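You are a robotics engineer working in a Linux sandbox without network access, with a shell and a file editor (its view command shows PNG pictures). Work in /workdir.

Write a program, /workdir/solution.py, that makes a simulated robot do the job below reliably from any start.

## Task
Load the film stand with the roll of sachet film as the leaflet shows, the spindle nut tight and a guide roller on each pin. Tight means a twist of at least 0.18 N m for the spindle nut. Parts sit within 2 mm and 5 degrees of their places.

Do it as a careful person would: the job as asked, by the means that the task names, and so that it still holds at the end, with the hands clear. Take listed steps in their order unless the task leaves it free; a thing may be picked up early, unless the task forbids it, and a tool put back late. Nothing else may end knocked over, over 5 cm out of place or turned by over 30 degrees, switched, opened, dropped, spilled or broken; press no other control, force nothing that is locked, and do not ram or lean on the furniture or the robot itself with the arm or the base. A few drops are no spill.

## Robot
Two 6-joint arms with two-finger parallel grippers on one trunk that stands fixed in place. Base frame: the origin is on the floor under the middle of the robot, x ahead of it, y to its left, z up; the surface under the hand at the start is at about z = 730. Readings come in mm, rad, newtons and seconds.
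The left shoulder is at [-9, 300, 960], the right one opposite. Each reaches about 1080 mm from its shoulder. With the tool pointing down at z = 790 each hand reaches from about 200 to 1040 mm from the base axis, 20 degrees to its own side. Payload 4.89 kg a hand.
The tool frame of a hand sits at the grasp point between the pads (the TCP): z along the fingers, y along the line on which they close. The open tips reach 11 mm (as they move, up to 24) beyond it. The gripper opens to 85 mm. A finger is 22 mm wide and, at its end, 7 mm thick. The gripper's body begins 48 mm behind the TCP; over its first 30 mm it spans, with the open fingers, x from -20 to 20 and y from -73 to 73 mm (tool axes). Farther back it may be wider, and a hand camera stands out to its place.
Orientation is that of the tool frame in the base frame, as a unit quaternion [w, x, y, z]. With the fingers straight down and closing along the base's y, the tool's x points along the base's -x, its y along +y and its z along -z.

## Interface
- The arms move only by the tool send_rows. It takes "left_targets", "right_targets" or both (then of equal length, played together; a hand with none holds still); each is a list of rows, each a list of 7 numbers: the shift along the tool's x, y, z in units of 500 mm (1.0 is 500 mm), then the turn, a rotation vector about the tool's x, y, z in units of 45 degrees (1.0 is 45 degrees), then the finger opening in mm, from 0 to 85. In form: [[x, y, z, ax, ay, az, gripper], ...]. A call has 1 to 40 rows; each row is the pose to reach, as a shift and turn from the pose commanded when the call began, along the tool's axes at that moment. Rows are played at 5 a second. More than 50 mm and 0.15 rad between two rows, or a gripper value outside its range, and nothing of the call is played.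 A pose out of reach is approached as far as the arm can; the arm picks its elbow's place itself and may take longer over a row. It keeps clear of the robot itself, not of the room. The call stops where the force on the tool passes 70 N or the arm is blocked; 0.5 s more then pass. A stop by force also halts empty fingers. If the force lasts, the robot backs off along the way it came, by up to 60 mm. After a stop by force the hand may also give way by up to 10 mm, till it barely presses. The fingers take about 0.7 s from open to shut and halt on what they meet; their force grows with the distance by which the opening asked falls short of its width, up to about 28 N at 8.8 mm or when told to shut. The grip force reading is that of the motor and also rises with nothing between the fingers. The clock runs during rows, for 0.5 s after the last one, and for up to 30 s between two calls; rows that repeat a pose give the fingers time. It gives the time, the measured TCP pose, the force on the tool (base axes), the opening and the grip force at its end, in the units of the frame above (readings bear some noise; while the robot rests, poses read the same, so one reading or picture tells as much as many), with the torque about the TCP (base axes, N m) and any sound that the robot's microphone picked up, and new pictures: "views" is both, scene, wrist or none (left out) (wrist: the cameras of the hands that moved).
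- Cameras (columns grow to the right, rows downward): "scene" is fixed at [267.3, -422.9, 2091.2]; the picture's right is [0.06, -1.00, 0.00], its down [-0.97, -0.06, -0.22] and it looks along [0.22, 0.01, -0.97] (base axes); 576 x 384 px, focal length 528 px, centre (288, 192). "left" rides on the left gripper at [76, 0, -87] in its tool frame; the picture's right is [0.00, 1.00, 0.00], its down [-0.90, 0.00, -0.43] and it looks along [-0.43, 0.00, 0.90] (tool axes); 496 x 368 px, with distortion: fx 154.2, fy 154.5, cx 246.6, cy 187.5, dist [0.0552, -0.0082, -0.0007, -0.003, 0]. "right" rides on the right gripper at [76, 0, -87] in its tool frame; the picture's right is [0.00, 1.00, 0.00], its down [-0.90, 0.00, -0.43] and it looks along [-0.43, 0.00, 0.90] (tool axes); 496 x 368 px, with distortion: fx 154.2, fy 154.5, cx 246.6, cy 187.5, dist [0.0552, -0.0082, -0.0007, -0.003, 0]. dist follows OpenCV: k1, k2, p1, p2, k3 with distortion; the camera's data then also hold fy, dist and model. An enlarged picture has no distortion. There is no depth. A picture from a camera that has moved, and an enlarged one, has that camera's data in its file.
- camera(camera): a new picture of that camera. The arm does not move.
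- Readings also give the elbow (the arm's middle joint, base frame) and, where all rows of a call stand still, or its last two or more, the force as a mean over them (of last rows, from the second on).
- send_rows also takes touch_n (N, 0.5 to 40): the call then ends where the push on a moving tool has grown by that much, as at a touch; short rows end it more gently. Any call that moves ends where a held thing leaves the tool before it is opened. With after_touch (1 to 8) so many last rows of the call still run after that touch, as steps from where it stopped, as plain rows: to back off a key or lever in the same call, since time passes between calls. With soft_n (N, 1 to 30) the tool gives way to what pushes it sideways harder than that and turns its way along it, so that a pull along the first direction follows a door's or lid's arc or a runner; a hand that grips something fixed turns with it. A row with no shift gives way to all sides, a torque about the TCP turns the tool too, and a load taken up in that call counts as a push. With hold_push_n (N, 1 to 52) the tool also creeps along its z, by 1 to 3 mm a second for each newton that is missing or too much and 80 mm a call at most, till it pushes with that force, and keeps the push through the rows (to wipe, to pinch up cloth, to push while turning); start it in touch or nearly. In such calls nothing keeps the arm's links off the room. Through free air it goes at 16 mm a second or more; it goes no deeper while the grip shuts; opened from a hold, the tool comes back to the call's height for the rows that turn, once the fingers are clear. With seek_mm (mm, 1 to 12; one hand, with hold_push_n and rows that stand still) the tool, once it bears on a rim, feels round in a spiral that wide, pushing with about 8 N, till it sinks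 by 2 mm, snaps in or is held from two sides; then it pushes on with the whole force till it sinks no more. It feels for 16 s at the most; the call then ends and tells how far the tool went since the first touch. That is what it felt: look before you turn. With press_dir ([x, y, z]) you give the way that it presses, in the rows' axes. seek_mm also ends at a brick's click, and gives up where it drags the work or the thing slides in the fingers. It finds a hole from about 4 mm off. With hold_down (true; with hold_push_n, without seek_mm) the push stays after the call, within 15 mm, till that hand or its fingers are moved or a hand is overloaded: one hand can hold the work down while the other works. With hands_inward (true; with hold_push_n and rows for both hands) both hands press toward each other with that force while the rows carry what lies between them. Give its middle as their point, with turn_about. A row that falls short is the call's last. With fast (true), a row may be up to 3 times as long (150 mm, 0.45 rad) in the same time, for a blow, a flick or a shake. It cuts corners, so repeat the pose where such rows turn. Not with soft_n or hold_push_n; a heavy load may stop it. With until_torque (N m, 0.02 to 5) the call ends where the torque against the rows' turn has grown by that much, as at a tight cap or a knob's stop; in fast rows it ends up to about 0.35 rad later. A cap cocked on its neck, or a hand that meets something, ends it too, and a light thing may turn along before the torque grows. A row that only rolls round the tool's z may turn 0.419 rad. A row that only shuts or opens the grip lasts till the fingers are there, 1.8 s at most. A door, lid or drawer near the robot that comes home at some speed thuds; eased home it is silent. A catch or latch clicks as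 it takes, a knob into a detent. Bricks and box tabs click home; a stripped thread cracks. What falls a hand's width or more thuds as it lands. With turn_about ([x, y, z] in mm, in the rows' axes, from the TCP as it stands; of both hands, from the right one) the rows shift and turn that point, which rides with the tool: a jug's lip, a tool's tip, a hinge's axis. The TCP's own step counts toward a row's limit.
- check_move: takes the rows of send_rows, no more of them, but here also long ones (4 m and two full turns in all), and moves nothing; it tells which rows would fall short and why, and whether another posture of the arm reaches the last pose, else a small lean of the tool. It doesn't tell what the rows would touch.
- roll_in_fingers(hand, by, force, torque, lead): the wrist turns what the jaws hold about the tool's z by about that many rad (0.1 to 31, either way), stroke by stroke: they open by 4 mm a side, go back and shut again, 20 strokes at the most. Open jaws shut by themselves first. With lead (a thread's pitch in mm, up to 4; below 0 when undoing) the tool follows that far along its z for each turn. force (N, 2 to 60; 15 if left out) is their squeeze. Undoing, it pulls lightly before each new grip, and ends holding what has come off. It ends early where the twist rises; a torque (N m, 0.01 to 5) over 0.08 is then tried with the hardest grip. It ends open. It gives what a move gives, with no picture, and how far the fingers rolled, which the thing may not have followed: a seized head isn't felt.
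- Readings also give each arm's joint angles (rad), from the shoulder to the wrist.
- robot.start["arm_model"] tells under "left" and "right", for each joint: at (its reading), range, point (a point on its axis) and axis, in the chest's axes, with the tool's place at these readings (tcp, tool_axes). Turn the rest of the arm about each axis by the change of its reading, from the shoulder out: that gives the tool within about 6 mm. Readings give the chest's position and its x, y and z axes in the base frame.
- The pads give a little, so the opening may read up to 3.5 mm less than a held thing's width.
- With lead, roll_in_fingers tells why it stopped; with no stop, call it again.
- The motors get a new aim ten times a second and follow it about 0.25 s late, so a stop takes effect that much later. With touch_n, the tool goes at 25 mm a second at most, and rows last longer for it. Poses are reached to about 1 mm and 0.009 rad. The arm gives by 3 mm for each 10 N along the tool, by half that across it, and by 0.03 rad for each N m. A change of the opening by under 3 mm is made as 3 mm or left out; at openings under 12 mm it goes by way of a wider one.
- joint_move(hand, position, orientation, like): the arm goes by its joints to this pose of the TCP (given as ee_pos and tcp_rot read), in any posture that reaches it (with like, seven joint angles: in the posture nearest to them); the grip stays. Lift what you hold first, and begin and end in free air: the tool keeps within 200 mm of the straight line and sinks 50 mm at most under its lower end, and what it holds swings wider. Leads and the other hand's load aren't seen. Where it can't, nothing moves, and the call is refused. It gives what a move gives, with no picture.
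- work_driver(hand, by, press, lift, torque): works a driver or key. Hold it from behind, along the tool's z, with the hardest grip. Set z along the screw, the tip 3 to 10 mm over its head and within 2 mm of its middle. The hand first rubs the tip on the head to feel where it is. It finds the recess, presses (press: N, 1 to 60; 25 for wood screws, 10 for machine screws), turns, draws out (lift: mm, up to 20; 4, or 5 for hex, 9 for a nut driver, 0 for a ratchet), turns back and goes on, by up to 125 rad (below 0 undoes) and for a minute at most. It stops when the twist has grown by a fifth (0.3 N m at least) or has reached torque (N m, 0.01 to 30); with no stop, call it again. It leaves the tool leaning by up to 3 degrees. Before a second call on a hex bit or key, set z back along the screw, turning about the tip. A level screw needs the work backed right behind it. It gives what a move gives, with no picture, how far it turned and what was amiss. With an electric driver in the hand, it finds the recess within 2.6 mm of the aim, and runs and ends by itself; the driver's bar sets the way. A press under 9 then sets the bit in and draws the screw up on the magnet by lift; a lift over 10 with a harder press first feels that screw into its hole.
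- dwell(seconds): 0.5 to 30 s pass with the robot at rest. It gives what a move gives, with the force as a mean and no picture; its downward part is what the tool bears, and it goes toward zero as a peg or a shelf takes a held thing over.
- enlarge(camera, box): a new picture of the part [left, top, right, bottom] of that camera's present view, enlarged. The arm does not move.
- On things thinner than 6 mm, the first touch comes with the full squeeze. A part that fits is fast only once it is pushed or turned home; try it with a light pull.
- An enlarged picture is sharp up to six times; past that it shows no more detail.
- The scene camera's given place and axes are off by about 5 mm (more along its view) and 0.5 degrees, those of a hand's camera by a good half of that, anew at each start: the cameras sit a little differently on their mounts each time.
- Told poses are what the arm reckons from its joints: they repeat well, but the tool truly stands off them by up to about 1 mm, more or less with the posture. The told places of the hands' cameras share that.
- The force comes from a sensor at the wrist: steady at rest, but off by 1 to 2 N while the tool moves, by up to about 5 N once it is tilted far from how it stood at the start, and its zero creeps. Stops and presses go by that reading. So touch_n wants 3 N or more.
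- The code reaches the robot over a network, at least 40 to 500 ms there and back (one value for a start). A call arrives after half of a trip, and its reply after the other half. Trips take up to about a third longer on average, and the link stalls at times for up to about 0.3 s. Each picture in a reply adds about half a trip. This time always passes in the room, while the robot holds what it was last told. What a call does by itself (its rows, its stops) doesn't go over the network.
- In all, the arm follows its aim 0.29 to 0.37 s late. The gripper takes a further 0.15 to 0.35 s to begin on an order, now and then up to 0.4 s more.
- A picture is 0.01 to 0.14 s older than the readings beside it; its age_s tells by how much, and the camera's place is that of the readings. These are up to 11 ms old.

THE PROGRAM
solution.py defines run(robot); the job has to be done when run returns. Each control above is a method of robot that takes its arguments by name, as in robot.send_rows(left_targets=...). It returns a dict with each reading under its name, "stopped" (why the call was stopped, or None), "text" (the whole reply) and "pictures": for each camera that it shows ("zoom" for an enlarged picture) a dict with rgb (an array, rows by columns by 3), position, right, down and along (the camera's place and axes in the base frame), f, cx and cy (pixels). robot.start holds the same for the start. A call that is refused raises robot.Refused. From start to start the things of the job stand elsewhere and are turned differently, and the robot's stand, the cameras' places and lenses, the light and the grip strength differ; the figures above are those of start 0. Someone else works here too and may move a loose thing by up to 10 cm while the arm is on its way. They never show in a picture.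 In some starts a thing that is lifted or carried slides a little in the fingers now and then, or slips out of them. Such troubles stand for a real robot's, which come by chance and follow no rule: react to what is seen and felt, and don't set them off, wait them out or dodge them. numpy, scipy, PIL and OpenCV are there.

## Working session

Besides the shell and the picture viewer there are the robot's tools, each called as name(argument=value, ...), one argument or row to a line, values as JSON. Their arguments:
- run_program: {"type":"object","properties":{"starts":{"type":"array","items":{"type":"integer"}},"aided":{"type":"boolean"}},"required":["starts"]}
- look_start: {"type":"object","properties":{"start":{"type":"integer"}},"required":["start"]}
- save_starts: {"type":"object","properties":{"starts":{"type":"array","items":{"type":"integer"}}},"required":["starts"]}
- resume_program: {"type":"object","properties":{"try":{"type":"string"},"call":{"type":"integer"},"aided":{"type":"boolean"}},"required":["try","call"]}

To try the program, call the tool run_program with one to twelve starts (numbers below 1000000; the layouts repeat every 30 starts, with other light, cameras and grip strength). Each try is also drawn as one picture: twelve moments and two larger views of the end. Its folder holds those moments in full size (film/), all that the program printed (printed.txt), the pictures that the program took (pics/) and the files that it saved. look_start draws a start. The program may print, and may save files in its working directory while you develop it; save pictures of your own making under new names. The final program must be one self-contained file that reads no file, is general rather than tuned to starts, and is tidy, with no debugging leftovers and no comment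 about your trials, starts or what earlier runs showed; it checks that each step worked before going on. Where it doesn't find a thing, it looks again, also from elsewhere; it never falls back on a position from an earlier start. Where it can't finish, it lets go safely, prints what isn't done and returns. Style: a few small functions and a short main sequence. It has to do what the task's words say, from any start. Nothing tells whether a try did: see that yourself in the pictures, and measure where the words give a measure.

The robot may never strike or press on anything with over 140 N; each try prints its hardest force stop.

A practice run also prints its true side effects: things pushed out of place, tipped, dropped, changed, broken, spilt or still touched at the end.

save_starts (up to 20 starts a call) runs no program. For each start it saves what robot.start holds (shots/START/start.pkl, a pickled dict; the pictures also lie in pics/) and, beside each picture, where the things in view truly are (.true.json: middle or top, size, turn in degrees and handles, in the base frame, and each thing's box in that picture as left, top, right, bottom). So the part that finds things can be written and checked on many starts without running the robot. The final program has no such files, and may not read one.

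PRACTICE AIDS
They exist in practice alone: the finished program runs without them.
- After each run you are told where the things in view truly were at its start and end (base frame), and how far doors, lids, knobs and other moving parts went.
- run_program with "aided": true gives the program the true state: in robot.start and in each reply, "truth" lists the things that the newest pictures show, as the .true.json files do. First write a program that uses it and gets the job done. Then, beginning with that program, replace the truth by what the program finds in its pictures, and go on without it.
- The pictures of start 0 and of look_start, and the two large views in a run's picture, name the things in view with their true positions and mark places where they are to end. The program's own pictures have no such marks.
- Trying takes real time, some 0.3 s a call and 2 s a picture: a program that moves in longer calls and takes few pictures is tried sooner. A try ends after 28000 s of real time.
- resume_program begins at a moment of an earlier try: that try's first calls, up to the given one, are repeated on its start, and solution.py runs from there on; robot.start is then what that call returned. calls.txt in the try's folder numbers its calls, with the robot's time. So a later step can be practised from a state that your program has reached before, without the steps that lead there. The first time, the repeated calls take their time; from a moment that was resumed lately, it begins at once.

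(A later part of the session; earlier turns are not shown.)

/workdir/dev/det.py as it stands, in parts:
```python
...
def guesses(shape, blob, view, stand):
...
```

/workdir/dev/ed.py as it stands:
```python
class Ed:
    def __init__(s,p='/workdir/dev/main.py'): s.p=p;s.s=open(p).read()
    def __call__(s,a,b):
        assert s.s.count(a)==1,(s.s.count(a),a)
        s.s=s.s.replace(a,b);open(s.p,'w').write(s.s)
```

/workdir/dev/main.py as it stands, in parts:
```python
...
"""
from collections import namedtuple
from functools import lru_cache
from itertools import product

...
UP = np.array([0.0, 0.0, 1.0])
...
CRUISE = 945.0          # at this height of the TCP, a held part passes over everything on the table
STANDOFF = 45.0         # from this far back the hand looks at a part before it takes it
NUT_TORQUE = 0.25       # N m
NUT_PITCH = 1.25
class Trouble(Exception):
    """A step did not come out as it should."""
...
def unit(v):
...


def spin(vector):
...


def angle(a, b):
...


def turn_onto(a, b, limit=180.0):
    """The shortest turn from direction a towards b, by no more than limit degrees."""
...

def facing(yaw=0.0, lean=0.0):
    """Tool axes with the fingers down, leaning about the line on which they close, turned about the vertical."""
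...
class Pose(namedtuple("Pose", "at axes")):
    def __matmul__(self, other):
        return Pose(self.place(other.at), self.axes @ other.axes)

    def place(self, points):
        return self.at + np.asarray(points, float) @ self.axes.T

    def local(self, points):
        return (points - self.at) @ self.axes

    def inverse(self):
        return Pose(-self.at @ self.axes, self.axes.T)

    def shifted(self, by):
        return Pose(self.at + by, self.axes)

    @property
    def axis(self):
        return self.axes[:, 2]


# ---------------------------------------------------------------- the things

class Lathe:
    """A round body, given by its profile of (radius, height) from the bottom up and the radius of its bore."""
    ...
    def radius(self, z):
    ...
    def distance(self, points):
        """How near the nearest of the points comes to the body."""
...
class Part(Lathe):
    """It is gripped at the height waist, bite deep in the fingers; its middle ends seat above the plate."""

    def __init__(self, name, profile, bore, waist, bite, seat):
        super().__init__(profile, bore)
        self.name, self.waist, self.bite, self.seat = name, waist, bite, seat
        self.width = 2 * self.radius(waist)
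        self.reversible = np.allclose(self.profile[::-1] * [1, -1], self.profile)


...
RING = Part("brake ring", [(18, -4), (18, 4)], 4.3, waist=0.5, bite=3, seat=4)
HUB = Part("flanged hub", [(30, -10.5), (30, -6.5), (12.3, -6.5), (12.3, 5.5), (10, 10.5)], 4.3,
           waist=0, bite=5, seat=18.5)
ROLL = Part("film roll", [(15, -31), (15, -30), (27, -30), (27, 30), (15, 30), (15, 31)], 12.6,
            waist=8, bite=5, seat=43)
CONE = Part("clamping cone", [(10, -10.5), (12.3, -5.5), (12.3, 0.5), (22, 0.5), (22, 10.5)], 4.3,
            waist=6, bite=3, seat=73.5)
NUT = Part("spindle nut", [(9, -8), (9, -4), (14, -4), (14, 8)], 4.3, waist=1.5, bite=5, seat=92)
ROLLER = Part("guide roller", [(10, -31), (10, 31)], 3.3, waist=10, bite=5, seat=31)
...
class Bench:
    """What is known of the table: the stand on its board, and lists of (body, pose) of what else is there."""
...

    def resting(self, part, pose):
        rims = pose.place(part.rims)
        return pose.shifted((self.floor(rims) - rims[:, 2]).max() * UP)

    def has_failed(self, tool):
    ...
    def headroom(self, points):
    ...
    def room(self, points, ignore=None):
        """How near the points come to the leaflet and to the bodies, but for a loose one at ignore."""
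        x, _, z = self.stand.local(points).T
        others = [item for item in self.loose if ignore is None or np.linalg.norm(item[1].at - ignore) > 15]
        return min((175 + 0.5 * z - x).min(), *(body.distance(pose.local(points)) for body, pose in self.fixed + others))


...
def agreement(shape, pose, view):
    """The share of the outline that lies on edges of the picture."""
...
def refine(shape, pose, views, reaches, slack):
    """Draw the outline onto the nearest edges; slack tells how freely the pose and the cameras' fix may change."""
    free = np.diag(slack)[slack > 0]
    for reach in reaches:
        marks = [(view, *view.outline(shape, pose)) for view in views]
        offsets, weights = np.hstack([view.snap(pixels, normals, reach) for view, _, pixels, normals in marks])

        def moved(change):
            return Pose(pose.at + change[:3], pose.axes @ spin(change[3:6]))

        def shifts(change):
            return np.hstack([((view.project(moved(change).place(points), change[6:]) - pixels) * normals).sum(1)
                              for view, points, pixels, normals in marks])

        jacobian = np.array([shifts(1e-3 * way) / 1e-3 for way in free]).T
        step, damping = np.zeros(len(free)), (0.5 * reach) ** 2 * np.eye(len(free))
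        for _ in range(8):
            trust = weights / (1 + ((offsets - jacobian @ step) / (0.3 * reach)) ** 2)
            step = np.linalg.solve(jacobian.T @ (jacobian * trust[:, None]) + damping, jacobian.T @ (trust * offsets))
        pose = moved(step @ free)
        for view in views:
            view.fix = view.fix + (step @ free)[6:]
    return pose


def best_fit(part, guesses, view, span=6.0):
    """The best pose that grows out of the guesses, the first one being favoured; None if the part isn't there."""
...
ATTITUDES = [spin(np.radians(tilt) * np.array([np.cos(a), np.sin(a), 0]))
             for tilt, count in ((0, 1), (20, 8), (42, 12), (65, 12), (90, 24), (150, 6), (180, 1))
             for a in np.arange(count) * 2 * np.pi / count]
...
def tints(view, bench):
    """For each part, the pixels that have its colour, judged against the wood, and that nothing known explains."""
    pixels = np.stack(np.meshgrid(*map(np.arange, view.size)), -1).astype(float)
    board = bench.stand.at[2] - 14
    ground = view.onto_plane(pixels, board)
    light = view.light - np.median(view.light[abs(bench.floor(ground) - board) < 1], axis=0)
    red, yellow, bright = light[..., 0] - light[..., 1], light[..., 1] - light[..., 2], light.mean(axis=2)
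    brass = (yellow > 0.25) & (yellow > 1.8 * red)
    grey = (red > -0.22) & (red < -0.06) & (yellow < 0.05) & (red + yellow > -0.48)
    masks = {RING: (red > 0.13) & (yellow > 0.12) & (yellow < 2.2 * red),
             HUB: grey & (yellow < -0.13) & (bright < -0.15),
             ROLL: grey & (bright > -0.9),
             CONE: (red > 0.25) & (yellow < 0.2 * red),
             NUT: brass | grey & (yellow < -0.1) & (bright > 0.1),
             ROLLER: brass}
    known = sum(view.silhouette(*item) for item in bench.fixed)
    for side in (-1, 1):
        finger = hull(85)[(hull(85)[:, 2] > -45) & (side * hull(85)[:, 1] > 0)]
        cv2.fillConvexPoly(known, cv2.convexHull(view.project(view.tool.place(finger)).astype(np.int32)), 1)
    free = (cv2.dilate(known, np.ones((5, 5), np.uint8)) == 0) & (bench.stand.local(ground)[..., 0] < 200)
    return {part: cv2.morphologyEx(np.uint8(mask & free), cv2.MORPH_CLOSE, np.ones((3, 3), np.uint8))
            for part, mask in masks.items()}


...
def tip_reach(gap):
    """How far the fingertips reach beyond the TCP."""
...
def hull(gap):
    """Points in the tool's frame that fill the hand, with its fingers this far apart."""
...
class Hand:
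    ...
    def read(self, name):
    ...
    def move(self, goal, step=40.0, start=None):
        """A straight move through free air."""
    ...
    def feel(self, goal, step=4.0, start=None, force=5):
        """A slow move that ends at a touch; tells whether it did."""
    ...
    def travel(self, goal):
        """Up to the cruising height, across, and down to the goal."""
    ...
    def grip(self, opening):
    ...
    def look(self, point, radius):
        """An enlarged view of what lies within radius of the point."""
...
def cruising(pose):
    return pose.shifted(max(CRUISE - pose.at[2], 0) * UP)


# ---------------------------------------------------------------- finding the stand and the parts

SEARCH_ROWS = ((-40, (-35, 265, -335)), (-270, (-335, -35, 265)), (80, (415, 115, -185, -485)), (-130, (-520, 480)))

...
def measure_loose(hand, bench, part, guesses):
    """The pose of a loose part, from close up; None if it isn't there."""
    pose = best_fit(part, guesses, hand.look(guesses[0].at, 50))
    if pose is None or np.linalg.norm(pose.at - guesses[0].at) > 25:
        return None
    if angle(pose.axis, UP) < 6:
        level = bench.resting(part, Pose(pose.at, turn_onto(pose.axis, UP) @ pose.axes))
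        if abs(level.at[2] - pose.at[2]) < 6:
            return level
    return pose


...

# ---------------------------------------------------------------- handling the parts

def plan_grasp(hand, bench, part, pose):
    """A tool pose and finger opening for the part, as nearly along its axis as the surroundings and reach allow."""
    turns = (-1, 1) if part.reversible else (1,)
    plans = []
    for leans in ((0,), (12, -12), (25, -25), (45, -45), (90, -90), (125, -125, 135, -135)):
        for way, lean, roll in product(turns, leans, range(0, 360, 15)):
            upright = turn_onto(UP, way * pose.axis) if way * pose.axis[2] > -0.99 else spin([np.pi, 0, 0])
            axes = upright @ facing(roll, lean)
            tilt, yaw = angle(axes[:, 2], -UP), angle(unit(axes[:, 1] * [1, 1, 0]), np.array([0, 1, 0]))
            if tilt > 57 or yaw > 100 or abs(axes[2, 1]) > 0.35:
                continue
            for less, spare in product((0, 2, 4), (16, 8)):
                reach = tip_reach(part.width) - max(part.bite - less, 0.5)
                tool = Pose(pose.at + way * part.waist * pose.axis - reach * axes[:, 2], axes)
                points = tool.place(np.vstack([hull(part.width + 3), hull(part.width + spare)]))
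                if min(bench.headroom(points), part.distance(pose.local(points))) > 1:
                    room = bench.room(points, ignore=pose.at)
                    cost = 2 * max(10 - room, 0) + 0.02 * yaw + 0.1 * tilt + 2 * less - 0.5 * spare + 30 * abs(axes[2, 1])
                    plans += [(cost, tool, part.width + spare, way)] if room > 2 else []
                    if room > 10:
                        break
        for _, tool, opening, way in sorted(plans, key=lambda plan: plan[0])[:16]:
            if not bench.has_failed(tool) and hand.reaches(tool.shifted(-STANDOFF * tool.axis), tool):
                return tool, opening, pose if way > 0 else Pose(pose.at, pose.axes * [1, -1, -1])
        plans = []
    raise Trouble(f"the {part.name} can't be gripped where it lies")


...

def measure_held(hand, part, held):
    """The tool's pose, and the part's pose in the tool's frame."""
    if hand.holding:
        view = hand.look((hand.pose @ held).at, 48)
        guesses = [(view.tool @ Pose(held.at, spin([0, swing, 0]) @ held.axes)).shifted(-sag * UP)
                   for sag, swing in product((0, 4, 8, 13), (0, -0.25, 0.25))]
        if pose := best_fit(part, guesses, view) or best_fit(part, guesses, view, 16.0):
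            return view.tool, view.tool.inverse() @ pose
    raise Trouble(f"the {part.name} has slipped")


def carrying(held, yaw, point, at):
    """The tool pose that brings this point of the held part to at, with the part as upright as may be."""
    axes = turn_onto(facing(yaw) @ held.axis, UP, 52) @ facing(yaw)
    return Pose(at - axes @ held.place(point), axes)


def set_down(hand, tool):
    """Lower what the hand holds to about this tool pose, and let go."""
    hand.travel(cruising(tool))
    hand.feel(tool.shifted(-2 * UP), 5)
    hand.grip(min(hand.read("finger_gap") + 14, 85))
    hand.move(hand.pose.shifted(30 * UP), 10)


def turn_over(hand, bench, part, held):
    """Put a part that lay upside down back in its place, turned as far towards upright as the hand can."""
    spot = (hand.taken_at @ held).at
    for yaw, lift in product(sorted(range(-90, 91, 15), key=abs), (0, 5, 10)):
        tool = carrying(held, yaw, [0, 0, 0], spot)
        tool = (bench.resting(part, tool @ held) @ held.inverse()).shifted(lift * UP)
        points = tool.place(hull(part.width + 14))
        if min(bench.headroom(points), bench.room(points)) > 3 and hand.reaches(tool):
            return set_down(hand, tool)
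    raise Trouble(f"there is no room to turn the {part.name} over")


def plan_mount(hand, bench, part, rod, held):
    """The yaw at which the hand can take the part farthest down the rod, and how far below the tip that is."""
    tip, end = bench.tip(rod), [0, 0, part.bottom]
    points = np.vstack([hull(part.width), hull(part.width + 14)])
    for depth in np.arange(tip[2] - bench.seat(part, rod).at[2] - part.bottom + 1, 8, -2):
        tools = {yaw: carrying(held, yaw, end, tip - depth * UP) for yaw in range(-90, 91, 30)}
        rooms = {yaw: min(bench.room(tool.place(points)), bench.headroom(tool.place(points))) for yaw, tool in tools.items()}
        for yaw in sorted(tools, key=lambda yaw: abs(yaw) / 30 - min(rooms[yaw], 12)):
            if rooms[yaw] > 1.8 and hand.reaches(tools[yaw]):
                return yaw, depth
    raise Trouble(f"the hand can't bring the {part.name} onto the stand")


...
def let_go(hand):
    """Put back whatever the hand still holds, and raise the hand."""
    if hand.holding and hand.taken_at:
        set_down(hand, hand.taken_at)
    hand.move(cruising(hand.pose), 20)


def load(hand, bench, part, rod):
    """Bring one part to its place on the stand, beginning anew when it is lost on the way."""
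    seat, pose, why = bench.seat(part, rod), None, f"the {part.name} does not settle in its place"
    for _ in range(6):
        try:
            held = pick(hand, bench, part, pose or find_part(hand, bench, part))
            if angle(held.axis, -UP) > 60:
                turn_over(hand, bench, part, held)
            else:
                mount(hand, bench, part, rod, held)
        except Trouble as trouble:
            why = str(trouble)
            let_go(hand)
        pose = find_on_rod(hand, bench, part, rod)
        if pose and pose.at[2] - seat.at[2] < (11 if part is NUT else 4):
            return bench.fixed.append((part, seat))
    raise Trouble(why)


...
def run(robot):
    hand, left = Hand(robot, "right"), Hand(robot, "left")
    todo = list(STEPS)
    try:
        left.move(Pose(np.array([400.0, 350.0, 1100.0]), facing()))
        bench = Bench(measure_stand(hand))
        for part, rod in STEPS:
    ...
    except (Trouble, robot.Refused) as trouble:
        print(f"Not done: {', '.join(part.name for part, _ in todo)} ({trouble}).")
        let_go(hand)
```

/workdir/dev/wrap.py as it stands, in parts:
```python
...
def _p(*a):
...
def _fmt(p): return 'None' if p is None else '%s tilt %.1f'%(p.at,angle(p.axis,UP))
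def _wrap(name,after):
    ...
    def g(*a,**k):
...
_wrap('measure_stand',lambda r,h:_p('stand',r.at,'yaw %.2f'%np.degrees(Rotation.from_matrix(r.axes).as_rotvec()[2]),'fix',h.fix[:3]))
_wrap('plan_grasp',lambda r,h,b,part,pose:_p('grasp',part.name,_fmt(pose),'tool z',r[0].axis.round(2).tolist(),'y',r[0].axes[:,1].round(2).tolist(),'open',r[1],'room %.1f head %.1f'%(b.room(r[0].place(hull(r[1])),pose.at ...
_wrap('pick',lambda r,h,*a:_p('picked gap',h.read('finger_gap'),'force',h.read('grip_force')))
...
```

```bash
cd /workdir && cp dev/main.py dev/main_v1.py && python3 - <<'E'
import sys;sys.path.insert(0,'dev')
from ed import Ed
rep=Ed()
rep('''from collections import namedtuple
''','''from collections import namedtuple
from contextlib import suppress
''')
rep('''    @property
    def axis(self):
''','''    def flipped(self):
        return Pose(self.at, self.axes * [1, -1, -1])

    @property
    def axis(self):
''')
rep('''    """It is gripped at the height waist, bite deep in the fingers; its middle ends seat above the plate."""
''','''    """It is gripped at the height waist, bite deep in the fingers; its middle ends seat above the plate.

    To be turned over, it is gripped at the height brim, where it is widest.
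    """
''')
rep('''        self.width = 2 * self.radius(waist)
''','''        self.width = 2 * self.radius(waist)
        self.brim = np.mean(max(self.walls), axis=0)[1]
''')
rep('''        """How near the points come to the leaflet and to the bodies, but for a loose one at ignore."""
        x, _, z = self.stand.local(points).T
        others = [item for item in self.loose if ignore is None or np.linalg.norm(item[1].at - ignore) > 15]
        return min((175 + 0.5 * z - x).min(), *(body.distance(pose.local(points)) for body, pose in self.fixed + others))
''','''        """How near the points come to the leaflet, the side wall and the bodies, but for a loose one at ignore."""
        x, y, z = self.stand.local(points).T
        others = [item for item in self.loose if ignore is None or np.linalg.norm(item[1].at - ignore) > 15]
        return min((175 + 0.5 * z - x).min(), (720 + y).min(),
                   *(body.distance(pose.local(points)) for body, pose in self.fixed + others))
''')
rep('''    def resting(self, part, pose):
''','''    def within(self, points):
        """Whether each point lies over the table, in front of the leaflet and a hand's width from the wall."""
        x, y, _ = np.moveaxis(self.stand.local(points), -1, 0)
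        return (x > -430) & (x < 200) & (abs(y) < 620)

    def resting(self, part, pose):
''')
rep('''& (bench.stand.local(ground)[..., 0] < 200)''','''& bench.within(ground)''')
rep('''(90, 24), (150, 6), (180, 1))''','''(90, 24), (140, 12), (180, 1))''')
rep('''    pose = best_fit(part, guesses, hand.look(guesses[0].at, 50))
    if pose is None or np.linalg.norm(pose.at - guesses[0].at) > 25:
        return None
    if angle(pose.axis, UP) < 6:
        level = bench.resting(part, Pose(pose.at, turn_onto(pose.axis, UP) @ pose.axes))
        if abs(level.at[2] - pose.at[2]) < 6:
            return level
    return pose
''','''    view = hand.look(guesses[0].at, 50)
    pose = best_fit(part, guesses, view)
    if pose is None or np.linalg.norm(pose.at - guesses[0].at) > 25:
        return None
    if rival := not part.reversible and best_fit(part, [pose.flipped()], view):
        pose = max(pose, rival, key=lambda fit: agreement(part, fit, view)
                   - 0.05 * abs(bench.resting(part, fit).at[2] - fit.at[2]))
    vertical = np.copysign(UP, pose.axis)
    level = bench.resting(part, Pose(pose.at, turn_onto(pose.axis, vertical) @ pose.axes))
    tilt_error = np.linalg.norm(pose.at - view.told.at) / 22
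    return level if angle(pose.axis, vertical) < tilt_error and abs(level.at[2] - pose.at[2]) < 6 else pose
''')
s=rep.s
a=s.index('def plan_grasp');b=s.index('def measure_held')
new='''def grasps(bench, part, pose, lean):
    """The ways to take the part, with the tool leaning so far from its axis, that touch nothing else."""
    height = part.waist if abs(lean) <= MOUNTING_LEAN else part.brim
    width = 2 * part.radius(height)
    upright = turn_onto(UP, pose.axis) if pose.axis[2] > -0.9999 else spin([np.pi, 0, 0])
    for roll in range(0, 360, 15):
        axes = upright @ facing(roll, lean)
        tilt, yaw = angle(axes[:, 2], -UP), angle(unit(axes[:, 1] * [1, 1, 0]), np.array([0, 1, 0]))
        if tilt > 57 or yaw > 100 or abs(axes[2, 1]) > 0.35:
            continue
        for aside, less, spare in product((0, 11 * axes[2, 0]), (0, 2, 4), (16, 8)):
            contact = [-aside, 0, tip_reach(width) - max(part.bite - less, 0.5)]
            tool = Pose(pose.place(height * UP) - axes @ contact, axes)
            points = tool.place(np.vstack([hull(width + 3), hull(width + spare)]))
            if min(bench.headroom(points), part.distance(pose.local(points))) > 1:
                room = bench.room(points, ignore=pose.at)
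                cost = 2 * max(10 - room, 0) + 2 * less + abs(aside) - 0.5 * spare
                if room > 2:
                    yield Grasp(cost + 0.02 * yaw + 0.1 * tilt + 30 * abs(axes[2, 1]), tool, pose, width, width + spare)
                if room > 10:
                    break


def plan_grasp(hand, bench, part, pose):
    """The grasp that is as nearly along the part's axis as the surroundings and the arm's reach allow."""
    poses = (pose, pose.flipped()) if part.reversible else (pose,)
    for leans in ((0,), (12, -12), (25, -25), (45, -45), (90, -90), (125, -125, 135, -135), (160, -160, 180)):
        options = [grasp for way, lean in product(poses, leans) for grasp in grasps(bench, part, way, lean)]
        for grasp in sorted(options, key=lambda grasp: grasp.cost)[:16]:
            if not bench.has_failed(grasp.tool) and hand.reaches(backed(grasp.tool, STANDOFF), grasp.tool):
                return grasp
    raise Trouble(f"the {part.name} can't be gripped where it lies")


def pick(hand, bench, part, pose):
    """Take the part and lift it; gives its pose in the tool's frame."""
    for _ in range(4):
        grasp = plan_grasp(hand, bench, part, pose)
        bench.failed_grasps.append(grasp.tool)
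        hand.opening = grasp.opening
        hand.travel(backed(grasp.tool, STANDOFF))
        pose = measure_loose(hand, bench, part, [grasp.part_pose])
        if pose is None:
            raise Trouble(f"the {part.name} is no longer where it was seen")
        if np.linalg.norm(pose.at - grasp.part_pose.at) < 4 and angle(pose.axis, grasp.part_pose.axis) < 8:
            break
        bench.failed_grasps.pop()
    else:
        raise Trouble(f"the {part.name} could not be measured")
    held = grasp.tool.inverse() @ grasp.part_pose
    hand.taken_at = pose @ held.inverse()
    hand.move(backed(hand.taken_at, 35))
    if hand.feel(hand.taken_at):
        raise Trouble(f"the fingers met something beside the {part.name}")
    hand.grip(grasp.width - 12)
    if not -5 < hand.gap - grasp.width < 2:
        hand.grip(grasp.width + 8)
        raise Trouble(f"the fingers did not close on the {part.name} as they should")
    bench.failed_grasps.clear()
    bench.loose = [item for item in bench.loose if np.linalg.norm(item[1].at - pose.at) > 15]
    hand.move(hand.pose.shifted(20 * UP), 10)
    return held


'''
rep(s[a:b],new)
rep('''# ---------------------------------------------------------------- handling the parts

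''','''# ---------------------------------------------------------------- handling the parts

Grasp = namedtuple("Grasp", "cost tool part_pose width opening")


''')
rep('''NUT_TORQUE =''','''MOUNTING_LEAN = 60      # degrees: a part gripped farther than this from its axis has to be turned over first
NUT_TORQUE =''')
rep('''    @property
    def holding(self):
        return self.read("finger_gap") > self.opening + 4
''','''    @property
    def gap(self):
        return round(float(self.read("finger_gap")), 1)

    @property
    def holding(self):
        return self.gap > self.opening + 4
''')
rep('''    return pose.shifted(max(CRUISE - pose.at[2], 0) * UP)
''','''    return pose.shifted(max(CRUISE - pose.at[2], 0) * UP)


def backed(tool, by):
    return tool.shifted(-by * tool.axis)
''')
rep('''def carrying(held, yaw, point, at):
    """The tool pose that brings this point of the held part to at, with the part as upright as may be."""
    axes = turn_onto(facing(yaw) @ held.axis, UP, 52) @ facing(yaw)
''','''def carrying(held, yaw, point, at, lean=52):
    """The tool pose that brings this point of the held part to at, with the part as upright as the lean allows."""
    axes = turn_onto(facing(yaw) @ held.axis, UP, lean) @ facing(yaw)
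''')
rep('''min(hand.read("finger_gap") + 14, 85)''','''min(hand.gap + 14, 85)''')
s=rep.s
a=s.index('def turn_over');b=s.index('def plan_mount')
rep(s[a:b],'''def turn_over(hand, bench, part, held):
    """Set a part that lay the wrong way down on a free spot, turned as far towards upright as the hand can."""
    spots = bench.stand.place([(x, y, 0) for x in (-70, 0) for y in (-300, -230, 150, 220)])
    spots = sorted(spots, key=lambda spot: -bench.room(spot[None]))
    for spot, lean, yaw in product(spots, (52, 45, 38), sorted(range(-90, 91, 30), key=abs)):
        tool = bench.resting(part, carrying(held, yaw, [0, 0, 0], spot, lean) @ held) @ held.inverse()
        points = tool.place(hull(hand.gap + 14))
        if bench.headroom(points) > 1 and bench.room(points) > 15 and hand.reaches(tool):
            return set_down(hand, tool)
    raise Trouble(f"there is no room to turn the {part.name} over")


''')
rep('''    if hand.holding and hand.taken_at:
        set_down(hand, hand.taken_at)
    hand.move(cruising(hand.pose), 20)
''','''    with suppress(Trouble):
        if hand.holding and hand.taken_at:
            set_down(hand, hand.taken_at)
    hand.move(cruising(hand.pose), 20)
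''')
rep('''    for _ in range(6):
        try:
            held''','''    for _ in range(8):
        try:
            held''')
rep('''angle(held.axis, -UP) > 60:''','''angle(held.axis, -UP) > MOUNTING_LEAN:''')
rep('''            return bench.fixed.append((part, seat))
''','''            bench.fixed.append((part, seat))
            return
''')
rep('''({trouble}).")
        let_go(hand)''','''({trouble}).")
        with suppress(Trouble, robot.Refused):
            let_go(hand)''')
w=Ed('dev/wrap.py')
w('''_wrap('plan_grasp',lambda r,h,b,part,pose:_p('grasp',part.name,_fmt(pose),'tool z',r[0].axis.round(2).tolist(),'y',r[0].axes[:,1].round(2).tolist(),'open',r[1],'room %.1f head %.1f'%(b.room(r[0].place(hull(r[1])),pose.at),b.headroom(r[0].place(hull(part.width))))))''',
'''_wrap('plan_grasp',lambda r,h,b,part,pose:_p('grasp',part.name,_fmt(pose),'tool z',r.tool.axis.round(2).tolist(),'y',r.tool.axes[:,1].round(2).tolist(),'lean %.0f'%angle(r.tool.axis,-r.part_pose.axis),'held',r.tool.local(pose.at),'open',r.opening,'room %.1f head %.1f'%(b.room(r.tool.place(hull(r.opening)),pose.at),b.headroom(r.tool.place(hull(r.width))))))
_wrap('set_down',lambda r,h,tool:_p('set down',tool.at,'tool z',tool.axis.round(2).tolist()))''')
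E
cat > dev/tplan.py <<'E'
import sys,time,numpy as np
sys.path.insert(0,'dev')
from main import *
import main as M
np.set_printoptions(precision=1,suppress=True)
class H:
    def reaches(s,*a): return True
    gap=0
bench=Bench(Pose(np.array([635,-375,754.]),np.eye(3)))
h=H()
def sd(hand,tool):
    p=tool@held;print('     set down at',p.at,'part tilt %.0f'%angle(p.axis,UP),'tool tilt %.0f'%angle(tool.axis,-UP),'head %.1f'%bench.headroom(tool.place(hull(h.gap+14))))
M.set_down=sd
for part,tilts in ((CONE,(180,90,47)),(NUT,(180,90)),(HUB,(180,140)),(RING,(180,90)),(ROLL,(90,)),(ROLLER,(90,))):
  print(part.name,part.brim)
  for tilt in tilts:
    for az in (0,90,180) if tilt<180 else (0,):
        pose=bench.resting(part,Pose(np.array([540,-600,750.]),spin(np.radians(az)*UP)@spin([0,np.radians(tilt),0])))
        t=time.time()
        try: g=plan_grasp(h,bench,part,pose)
        except Trouble as e: print('  ',tilt,az,e);continue
        held=g.tool.inverse()@g.part_pose
        print('  ',tilt,az,'lean %.0f'%angle(held.axis,-UP),'tool z',g.tool.axis,'held',held.at,'w',g.width,g.opening,'head %.1f'%bench.headroom(g.tool.place(hull(g.width))),'%.1fs'%(time.time()-t))
        if angle(held.axis,-UP)>60:
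            h.gap=g.width
            try: turn_over(h,bench,part,held)
            except Trouble as e: print('    ',e)
E
python3 dev/tplan.py
```

```text
clamping cone 5.5
   180 0 lean 125 tool z [-0.8 -0.  -0.6] held [-4.5  0.  16.4] w 44.0 60.0 head 1.6 0.4s
     set down at [ 565.  -675.   760.9] part tilt 73 tool tilt 52 head 6.5
   90 0 lean 45 tool z [-0.7  0.  -0.7] held [ 4.2  0.  23.8] w 44.0 60.0 head 12.1 0.0s
   90 90 lean 45 tool z [-0.  -0.7 -0.7] held [ 4.2  0.  23.8] w 44.0 60.0 head 12.1 0.0s
   90 180 lean 45 tool z [ 0.7 -0.  -0.7] held [-4.2  0.  23.8] w 44.0 60.0 head 12.1 0.0s
   47 0 lean 0 tool z [-0.7  0.  -0.7] held [-0.   0.  25.6] w 44.0 60.0 head 9.7 0.0s
   47 90 lean 0 tool z [-0.  -0.7 -0.7] held [ 0.   0.  25.6] w 44.0 60.0 head 9.7 0.0s
   47 180 lean 0 tool z [ 0.7 -0.  -0.7] held [ 0.   0.  25.6] w 44.0 60.0 head 9.7 0.0s
spindle nut 2.0
   180 0 lean 125 tool z [-0.8 -0.  -0.6] held [-7.4  0.  18.2] w 28.0 44.0 head 1.5 0.3s
     there is no room to turn the spindle nut over
   90 0 lean 45 tool z [-0.7  0.  -0.7] held [ 1.1  0.  20.4] w 28.0 44.0 head 2.7 0.0s
   90 90 lean 45 tool z [-0.  -0.7 -0.7] held [ 1.1  0.  20.4] w 28.0 44.0 head 2.7 0.0s
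   90 180 lean 45 tool z [ 0.7 -0.  -0.7] held [-1.1  0.  20.4] w 28.0 44.0 head 2.7 0.0s
flanged hub -8.5
   180 0 lean 135 tool z [-0.7 -0.  -0.7] held [-6.   0.  20.5] w 60.0 76.0 head 7.7 0.2s
     set down at [ 565.  -675.   771.1] part tilt 83 tool tilt 52 head 20.7
   140 0 lean 90 tool z [-0.8  0.  -0.6] held [-8.5  0.  14.5] w 60.0 76.0 head 9.3 0.0s
     set down at [ 565.  -675.   766.7] part tilt 38 tool tilt 52 head 10.7
   140 90 lean 90 tool z [-0.  -0.8 -0.6] held [-8.5  0.  14.5] w 60.0 76.0 head 9.3 0.0s
     set down at [ 565.  -675.   766.7] part tilt 38 tool tilt 52 head 10.7
   140 180 lean 90 tool z [ 0.8 -0.  -0.6] held [ 8.5  0.  14.5] w 60.0 76.0 head 9.3 0.0s
     set down at [ 565.  -675.   766.7] part tilt 38 tool tilt 52 head 10.7
brake ring 0.0
   180 0 lean 0 tool z [ 0.  0. -1.] held [ 0.  0. 21.] w 36.0 52.0 head 1.5 0.0s
   90 0 lean 45 tool z [-0.7  0.  -0.7] held [ 0.4  0.  20.9] w 36.0 52.0 head 8.1 0.0s
   90 90 lean 45 tool z [-0.  -0.7 -0.7] held [ 0.4  0.  20.9] w 36.0 52.0 head 8.1 0.0s
   90 180 lean 45 tool z [ 0.7 -0.  -0.7] held [-0.4  0.  20.9] w 36.0 52.0 head 8.1 0.0s
film roll 0.0
   90 0 lean 45 tool z [-0.7  0.  -0.7] held [ 5.7  0.  21.7] w 54.0 70.0 head 15.7 0.0s
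   90 90 lean 45 tool z [-0.  -0.7 -0.7] held [ 5.7  0.  21.7] w 54.0 70.0 head 15.7 0.0s
   90 180 lean 45 tool z [ 0.7 -0.  -0.7] held [-5.7  0.  21.7] w 54.0 70.0 head 15.7 0.0s
guide roller 0.0
   90 0 lean 45 tool z [-0.7  0.  -0.7] held [ 7.1  0.  30.8] w 20.0 36.0 head 1.5 0.0s
   90 90 lean 45 tool z [-0.  -0.7 -0.7] held [ 7.1  0.  30.8] w 20.0 36.0 head 1.5 0.1s
   90 180 lean 45 tool z [ 0.7 -0.  -0.7] held [-7.1  0.  30.8] w 20.0 36.0 head 1.5 0.0s
```

```bash
cd /workdir && python3 - <<'E'
import sys;sys.path.insert(0,'dev')
from ed import Ed
rep=Ed()
rep('''    for leans in ((0,), (12, -12), (25, -25), (45, -45), (90, -90), (125, -125, 135, -135), (160, -160, 180)):
        options = [grasp for way, lean in product(poses, leans) for grasp in grasps(bench, part, way, lean)]
''','''    for lean in (0, 12, 25, 45, 90, 125, 135, 160, 180):
        options = [grasp for way, side in product(poses, {lean, -lean}) for grasp in grasps(bench, part, way, side)]
''')
rep('''        points = tool.place(hull(hand.gap + 14))
        if bench.headroom(points) > 1 and bench.room(points) > 15 and hand.reaches(tool):
            return set_down(hand, tool)
''','''        points = tool.place(hull(hand.gap + 14))
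        lift = max(2 - bench.headroom(points), 0)
        if lift < 8 and bench.room(points) > 15 and hand.reaches(tool):
            return set_down(hand, tool.shifted(lift * UP))
''')
E
python3 dev/tplan.py | grep -A1 -E "^ +(180|140) 0|^[a-z]"
```

```text
clamping cone 5.5
   180 0 lean 125 tool z [-0.8 -0.  -0.6] held [-4.5  0.  16.4] w 44.0 60.0 head 1.6 0.2s
     set down at [ 565.  -675.   760.9] part tilt 73 tool tilt 52 head 6.5
--
spindle nut 2.0
   180 0 lean 125 tool z [-0.8 -0.  -0.6] held [-7.4  0.  18.2] w 28.0 44.0 head 1.5 0.2s
     set down at [ 565.  -675.   759.3] part tilt 73 tool tilt 52 head 2.0
--
flanged hub -8.5
   180 0 lean 125 tool z [-0.8 -0.  -0.6] held [-7.   0.  19.4] w 60.0 76.0 head 7.1 0.2s
     set down at [ 565.  -675.   771.8] part tilt 73 tool tilt 52 head 20.0
   140 0 lean 90 tool z [-0.8  0.  -0.6] held [-8.5  0.  14.5] w 60.0 76.0 head 9.3 0.0s
     set down at [ 565.  -675.   766.7] part tilt 38 tool tilt 52 head 10.7
--
brake ring 0.0
   180 0 lean 0 tool z [ 0.  0. -1.] held [ 0.  0. 21.] w 36.0 52.0 head 1.5 0.0s
   90 0 lean 45 tool z [-0.7  0.  -0.7] held [ 0.4  0.  20.9] w 36.0 52.0 head 8.1 0.0s
--
film roll 0.0
   90 0 lean 45 tool z [-0.7  0.  -0.7] held [ 5.7  0.  21.7] w 54.0 70.0 head 15.7 0.0s
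--
guide roller 0.0
   90 0 lean 45 tool z [-0.7  0.  -0.7] held [ 7.1  0.  30.8] w 20.0 36.0 head 1.5 0.0s
```

```bash
cd /workdir && python3 - <<'E'
import sys;sys.path.insert(0,'dev')
from ed import Ed
w=Ed('dev/wrap.py')
w('''_run=run
''','''FLIP=False
if FLIP:
    _mount=mount;_done=set()
    def mount(hand,bench,part,rod,held):
        rng=np.random.default_rng()
        if (part,rod) not in _done and rng.random()<{RING:.3,HUB:.9,ROLL:0,CONE:.9,NUT:.9,ROLLER:0}[part]:
            _done.add((part,rod))
            for _ in range(10):
                at=bench.stand.place([rng.uniform(-90,40),rng.uniform(-300,200),0]);at[2]=945
                goal=Pose(at,facing(rng.choice([-90,90,-60,60]),rng.uniform(75,105)*rng.choice([-1,1])))
                if hand.reaches(goal) and bench.room(goal.place(hull(85)))>25 and goal.axis[1]*(at[1]-bench.stand.at[1]+100)<0 and goal.axis[1]<0 or (hand.reaches(goal) and bench.room(goal.place(hull(85)))>25 and goal.axis[1]<0): break
            else: return _mount(hand,bench,part,rod,held)
            hand.travel(goal);hand.grip(min(85.,part.width+20.));_p('TESTDROP',part.name,goal.at,goal.axis)
            hand.move(Pose(goal.at+20*UP,facing()))
            raise Trouble('test drop')
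        return _mount(hand,bench,part,rod,held)
_run=run
''')
E
cat dev/main.py dev/wrap.py | sed 's/^FLIP=False/FLIP=True/' > solution.py && python3 -c "import solution" && rm -f log.txt
```

```text
(no output)
```

run_program(
  starts=[140,141,143,144,146,147],
)

```text
start 140: the program ran to its end; ended at 965 s after 600 calls; force stops 0; side effects: none; picture: runs/020_start140/film.png
truly, at the start (base frame, mm): cork brake ring middle [615.0, 26.0, 744.0], turned -178.0 degrees; flanged hub middle [622.0, -208.0, 750.0], turned -151.0 degrees; film roll middle [508.0, -464.0, 771.0], turned 99.0 degrees; clamping cone middle [661.0, -687.0, 750.0], turned 104.0 degrees; guide roller middle [746.0, -368.0, 771.0], turned 100.0 degrees; guide roller middle [543.0, -92.0, 771.0], turned -109.0 degrees; spindle nut middle [723.0, -509.0, 748.0], turned -80.0 degrees; film stand base middle [635.0, -410.0, 798.0], turned -90.0 degrees; film stand work board middle [625.0, -410.0, 741.0], turned -90.0 degrees
truly, at the end (base frame, mm): cork brake ring middle [635.0, -375.0, 758.0], turned 127.0 degrees; flanged hub middle [635.0, -375.0, 772.0], turned -168.0 degrees; film roll middle [636.0, -376.0, 797.0], turned 100.0 degrees; clamping cone middle [165.0, 114.0, 60.0], turned 139.0 degrees; guide roller middle [746.0, -368.0, 771.0], turned 100.0 degrees; guide roller middle [543.0, -92.0, 771.0], turned -109.0 degrees; spindle nut middle [723.0, -509.0, 748.0], turned -80.0 degrees; film stand base middle [635.0, -410.0, 798.0], turned -90.0 degrees; film stand work board middle [625.0, -410.0, 741.0], turned -90.0 degrees; film stand leaflet middle [902.0, -442.0, 863.0], turned -91.0 degrees; kitchen scale tare button middle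 [564.0, 395.0, 779.0], slid to -0.0 (shut 0.0, open 2.0); kitchen scale middle [650.0, 450.0, 769.0], turned -90.0 degrees
truly, parts that move: kitchen scale tare button slides from 0 (shut) to 2 (open) mm: -0 at the start, -0 to -0 on the way, -0 at the end
Not done: clamping cone, spindle nut, guide roller, guide roller (the clamping cone was not found).

start 141: the program ran to its end; ended at 771 s after 479 calls; force stops 0; side effects: none; picture: runs/020_start141/film.png
truly, at the start (base frame, mm): cork brake ring middle [558.0, -113.0, 744.0], turned -21.0 degrees; flanged hub middle [644.0, -172.0, 750.0], turned 144.0 degrees; film roll middle [701.0, -625.0, 771.0], turned -22.0 degrees; clamping cone middle [667.0, -701.0, 750.0], turned 104.0 degrees; guide roller middle [728.0, -381.0, 771.0], turned -51.0 degrees; guide roller middle [528.0, -317.0, 771.0], turned -174.0 degrees; spindle nut middle [630.0, -635.0, 748.0], turned -74.0 degrees; film stand base middle [635.0, -410.0, 798.0], turned -90.0 degrees; film stand work board middle [625.0, -410.0, 741.0], turned -90.0 degrees
truly, at the end (base frame, mm): cork brake ring middle [635.0, -375.0, 758.0], turned -13.0 degrees; flanged hub middle [635.0, -375.0, 772.0], turned 57.0 degrees; film roll middle [636.0, -375.0, 797.0], turned -22.0 degrees; clamping cone middle [635.0, -375.0, 827.0], turned 144.0 degrees; guide roller middle [728.0, -381.0, 771.0], turned -51.0 degrees; guide roller middle [528.0, -317.0, 771.0], turned -174.0 degrees; spindle nut middle [635.0, -375.0, 846.0], turned -170.0 degrees; film stand base middle [635.0, -410.0, 798.0], turned -90.0 degrees; film stand work board middle [625.0, -410.0, 741.0], turned -90.0 degrees; film stand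 leaflet middle [897.0, -410.0, 863.0], turned -90.0 degrees; kitchen scale tare button middle [564.0, 395.0, 779.0], slid to -0.0 (shut 0.0, open 2.0); kitchen scale middle [650.0, 450.0, 769.0], turned -90.0 degrees
truly, parts that move: kitchen scale tare button slides from 0 (shut) to 2 (open) mm: -0 at the start, -0 to -0 on the way, -0 at the end
Not done: spindle nut, guide roller, guide roller (a pose was out of reach).

start 143: the program ran to its end; ended at 109 s after 87 calls; force stops 0; side effects: none; picture: runs/020_start143/film.png
truly, at the start (base frame, mm): cork brake ring middle [486.0, 23.0, 744.0], turned 123.0 degrees; flanged hub middle [737.0, -110.0, 750.0], turned -85.0 degrees; film roll middle [535.0, -352.0, 771.0], turned -159.0 degrees; clamping cone middle [728.0, -537.0, 750.0], turned 31.0 degrees; guide roller middle [771.0, -294.0, 771.0], turned -14.0 degrees; guide roller middle [520.0, -269.0, 771.0], turned 50.0 degrees; spindle nut middle [625.0, -525.0, 748.0], turned -113.0 degrees; film stand base middle [635.0, -360.0, 798.0], turned -90.0 degrees; film stand work board middle [625.0, -360.0, 741.0], turned -90.0 degrees
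truly, at the end (base frame, mm): cork brake ring middle [633.0, -303.0, 758.0], turned 41.0 degrees; flanged hub middle [737.0, -110.0, 750.0], turned -85.0 degrees; film roll middle [535.0, -352.0, 771.0], turned -159.0 degrees; clamping cone middle [728.0, -537.0, 750.0], turned 31.0 degrees; guide roller middle [771.0, -294.0, 771.0], turned -14.0 degrees; guide roller middle [520.0, -269.0, 771.0], turned 50.0 degrees; spindle nut middle [625.0, -525.0, 748.0], turned -113.0 degrees; film stand base middle [635.0, -360.0, 798.0], turned -90.0 degrees; film stand work board middle [625.0, -360.0, 741.0], turned -90.0 degrees; film stand leaflet middle [901.0, -351.0, 863.0], turned -90.0 degrees; kitchen scale tare button middle [564.0, 445.0, 779.0], slid to -0.0 (shut 0.0, open 2.0); kitchen scale middle [650.0, 500.0, 769.0], turned -90.0 degrees
truly, parts that move: kitchen scale tare button slides from 0 (shut) to 2 (open) mm: -0 at the start, -0 to -0 on the way, -0 at the end
Not done: brake ring, flanged hub, film roll, clamping cone, spindle nut, guide roller, guide roller (a pose was out of reach).

start 144: the program ran to its end; ended at 576 s after 509 calls; force stops 0; side effects: none; picture: runs/020_start144/film.png
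truly, at the start (base frame, mm): cork brake ring middle [617.0, -120.0, 744.0], turned 97.0 degrees; flanged hub middle [702.0, -29.0, 750.0], turned -20.0 degrees; film roll middle [733.0, -719.0, 771.0], turned -114.0 degrees; clamping cone middle [671.0, -553.0, 750.0], turned -59.0 degrees; guide roller middle [771.0, -379.0, 771.0], turned 179.0 degrees; guide roller middle [624.0, -4.0, 771.0], turned 93.0 degrees; spindle nut middle [554.0, -274.0, 748.0], turned -34.0 degrees
truly, at the end (base frame, mm): cork brake ring middle [685.0, -375.0, 758.0], turned 92.0 degrees; flanged hub middle [644.0, -497.0, 767.0], turned -17.0 degrees; film roll middle [733.0, -719.0, 771.0], turned -114.0 degrees; clamping cone middle [671.0, -553.0, 750.0], turned -59.0 degrees; guide roller middle [771.0, -379.0, 771.0], turned 179.0 degrees; guide roller middle [624.0, -4.0, 771.0], turned 93.0 degrees; spindle nut middle [554.0, -274.0, 748.0], turned -34.0 degrees; film stand base middle [685.0, -410.0, 798.0], turned -90.0 degrees; film stand work board middle [675.0, -410.0, 741.0], turned -90.0 degrees; film stand leaflet middle [948.0, -430.0, 863.0], turned -90.0 degrees; kitchen scale tare button middle [614.0, 395.0, 779.0], slid to -0.0 (shut 0.0, open 2.0)
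truly, parts that move: kitchen scale tare button slides from 0 (shut) to 2 (open) mm: -0 at the start, -0 to -0 on the way, -0 at the end
Not done: flanged hub, film roll, clamping cone, spindle nut, guide roller, guide roller (the flanged hub was not found).

start 146: the program ran to its end; ended at 39 s after 39 calls; force stops 0; side effects: none; picture: runs/020_start146/film.png
truly, at the start (base frame, mm): cork brake ring middle [556.0, -137.0, 744.0], turned 54.0 degrees; flanged hub middle [735.0, -126.0, 750.0], turned -132.0 degrees; film roll middle [786.0, -527.0, 771.0], turned 152.0 degrees; clamping cone middle [544.0, -620.0, 750.0], turned -81.0 degrees; guide roller middle [823.0, -432.0, 771.0], turned 106.0 degrees; guide roller middle [633.0, -236.0, 771.0], turned 60.0 degrees; spindle nut middle [563.0, -501.0, 748.0], turned -2.0 degrees; film stand base middle [685.0, -410.0, 798.0], turned -90.0 degrees; film stand work board middle [675.0, -410.0, 741.0], turned -90.0 degrees
truly, at the end (base frame, mm): cork brake ring middle [556.0, -137.0, 744.0], turned 54.0 degrees; flanged hub middle [735.0, -126.0, 750.0], turned -132.0 degrees; film roll middle [786.0, -527.0, 771.0], turned 152.0 degrees; clamping cone middle [544.0, -620.0, 750.0], turned -81.0 degrees; guide roller middle [823.0, -432.0, 771.0], turned 106.0 degrees; guide roller middle [633.0, -236.0, 771.0], turned 60.0 degrees; spindle nut middle [563.0, -501.0, 748.0], turned -2.0 degrees; film stand leaflet middle [947.0, -410.0, 863.0], turned -90.0 degrees; kitchen scale tare button middle [614.0, 395.0, 779.0], slid to -0.0 (shut 0.0, open 2.0); film stand base middle [685.0, -410.0, 798.0], turned -90.0 degrees; film stand work board middle [675.0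, -410.0, 741.0], turned -90.0 degrees
truly, parts that move: kitchen scale tare button slides from 0 (shut) to 2 (open) mm: -0 at the start, -0 to -0 on the way, -0 at the end
Not done: brake ring, flanged hub, film roll, clamping cone, spindle nut, guide roller, guide roller (the stand was not found).

start 147: the program ran to its end; ended at 690 s after 420 calls; force stops 0; side effects: none; picture: runs/020_start147/film.png
truly, at the start (base frame, mm): cork brake ring middle [488.0, -362.0, 744.0], turned -75.0 degrees; flanged hub middle [668.0, -148.0, 750.0], turned -171.0 degrees; film roll middle [561.0, -663.0, 771.0], turned -165.0 degrees; clamping cone middle [484.0, -540.0, 750.0], turned 164.0 degrees; guide roller middle [625.0, -258.0, 771.0], turned -23.0 degrees; guide roller middle [604.0, -48.0, 771.0], turned 101.0 degrees; spindle nut middle [664.0, -735.0, 748.0], turned -180.0 degrees; film stand base middle [635.0, -460.0, 798.0], turned -90.0 degrees; film stand work board middle [625.0, -460.0, 741.0], turned -90.0 degrees
truly, at the end (base frame, mm): cork brake ring middle [635.0, -425.0, 758.0], turned -82.0 degrees; flanged hub middle [635.0, -425.0, 772.0], turned -167.0 degrees; film roll middle [635.0, -426.0, 797.0], turned -165.0 degrees; clamping cone middle [635.0, -425.0, 827.0], turned 144.0 degrees; guide roller middle [657.0, -532.0, 785.0], turned -35.0 degrees; guide roller middle [609.0, -500.0, 785.0], turned 131.0 degrees; spindle nut middle [635.0, -425.0, 846.0], turned 180.0 degrees; film stand base middle [635.0, -460.0, 798.0], turned -90.0 degrees; film stand work board middle [625.0, -460.0, 741.0], turned -90.0 degrees; kitchen scale tare button middle [564.0, 345.0, 779.0], slid to -0.0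 (shut 0.0, open 2.0); kitchen scale middle [650.0, 400.0, 769.0], turned -90.0 degrees
truly, parts that move: kitchen scale tare button slides from 0 (shut) to 2 (open) mm: -0 at the start, -0 to -0 on the way, -0 at the end
The film stand is loaded.
```

```bash
cd /workdir && python3 dev/sum.py 020 | cut -c1-1500; ls runs/020_start146/pics; cat runs/020_start146/calls.txt | cut -c1-150 | head -40; python3 dev/mont.py dev/m.png 4 0.8 runs/020_start146/pics/*.png
```

```text
140 | T(the brake ring is no longer where it was seen@62), ring z0.3, S([  172]       ! [ 626.2 -448.3  945.2] F [-1.9 -0.7 -1.9] ['heard: thud']), hub z0.5, roll z0.5, S([  390]       ! [ 601.5 -332.3  965.2] F [-0.5 -0.6  0.7] ['heard: thud']), T(the clamping cone was not found@471), T(the clamping cone was not found@552), T(the clamping cone was not found@629), T(the clamping cone was not found@712), T(the clamping cone was not found@789), T(the clamping cone was not found@870), T(the clamping cone was not found@954), 965s
141 | ring z0.4, S([   98]       ! [ 619.7 -242.   945. ] F [ 1.5  2.  -1.9] ['heard: thud']), T(a move was stopped: stopped in row 3 (right hand): the held @132), T(the flanged hub can't be gripped where it lies@144), T(the flanged hub can't be gripped where it lies@144), T(the flanged hub can't be gripped where it lies@155), T(the flanged hub can't be gripped where it lies@155), hub slid6 z0.3, roll z1., S([  315]       ! [ 654.5 -334.8  945. ] F [ 1.6  1.8 -2.3] ['heard: thud']), cone z0.1, S(d', 'stopped in row 6 (right hand): the held thing left the tool; the commanded pose is now the measured one']), nut slid4 z8.4, T(a pose was out of reach@770), T(a pose was out of reach@770), 771s
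143 | T(the fingers did not close on the brake ring as they should@60), S([  103]       ! [ 633.  -263.4  945. ] F [-2.1 -0.1 -1.4] ['heard: thud']), T(a pose was out of reach@107), 109s
144 | T(the fingers did not close on the brake ring as they should@49), ring z0.3, S([  131]       ! [ 671.6 -415.8  945.7] F [ 0.4 -1.6 -1. ] ['heard: thud']), T(the flanged hub was not found@194), T(the flanged hub was not found@256), T(the flanged hub was not found@319), T(the flanged hub was not found@379), T(the flanged hub was not found@442), T(the flanged hub was not found@504), T(the flanged hub was not found@568), 576s
146 | T(the stand was not found@38), 39s
147 | ring z0.2, hub z0.5, roll z0.8, S([  190]       ! [ 570.9 -328.6  944.8] F [-2.6 -5.3  2.6] ['heard: thud']), cone z-0., S([  319]       ! [ 555.6 -300.6  944.9] F [-3.6 -5.6  3. ] ['heard: thud']), nut slid2 z8.6, tight, roller z2.1, T(a move was stopped: stopped in row 5 (right hand): the held @635), roller slid3 z1.6, 690s
000_left.json
000_left.png
000_right.json
000_right.png
000_scene.json
000_scene.png
001_right.json
001_right.png
002_left.json
002_left.png
004_scene.json
004_scene.png
007_zoom.json
007_zoom.png
010_zoom.json
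010_zoom.png
015_zoom.json
015_zoom.png
019_zoom.json
019_zoom.png
023_zoom.json
023_zoom.png
027_zoom.json
027_zoom.png
030_zoom.json
030_zoom.png
034_zoom.json
034_zoom.png
038_zoom.json
038_zoom.png
043_zoom.json
043_zoom.png
1 0.1 s camera
2 0.2 s camera
3 3.7 s send_rows
4 3.8 s camera
5 4.0 s check_move
6 6.3 s send_rows
7 6.5 s enlarge
8 6.6 s check_move
9 7.8 s send_rows
10 7.9 s enlarge
11 8.1 s check_move
12 10.5 s send_rows
13 11.6 s send_rows
14 11.7 s enlarge
15 11.9 s check_move
16 15.5 s send_rows
17 15.6 s enlarge
18 15.8 s check_move
19 18.3 s send_rows
20 19.5 s send_rows
21 19.6 s enlarge
22 19.8 s check_move
23 22.2 s send_rows
24 22.3 s enlarge
25 22.5 s check_move
26 26.0 s send_rows
27 26.1 s enlarge
28 26.3 s check_move
29 29.3 s send_rows
30 29.4 s enlarge
31 29.6 s check_move
32 31.9 s send_rows
33 33.1 s send_rows
34 33.2 s enlarge
35 33.4 s check_move
36 36.9 s send_rows
37 38.1 s send_rows
38 38.2 s enlarge
39 39.4 s send_rows
```

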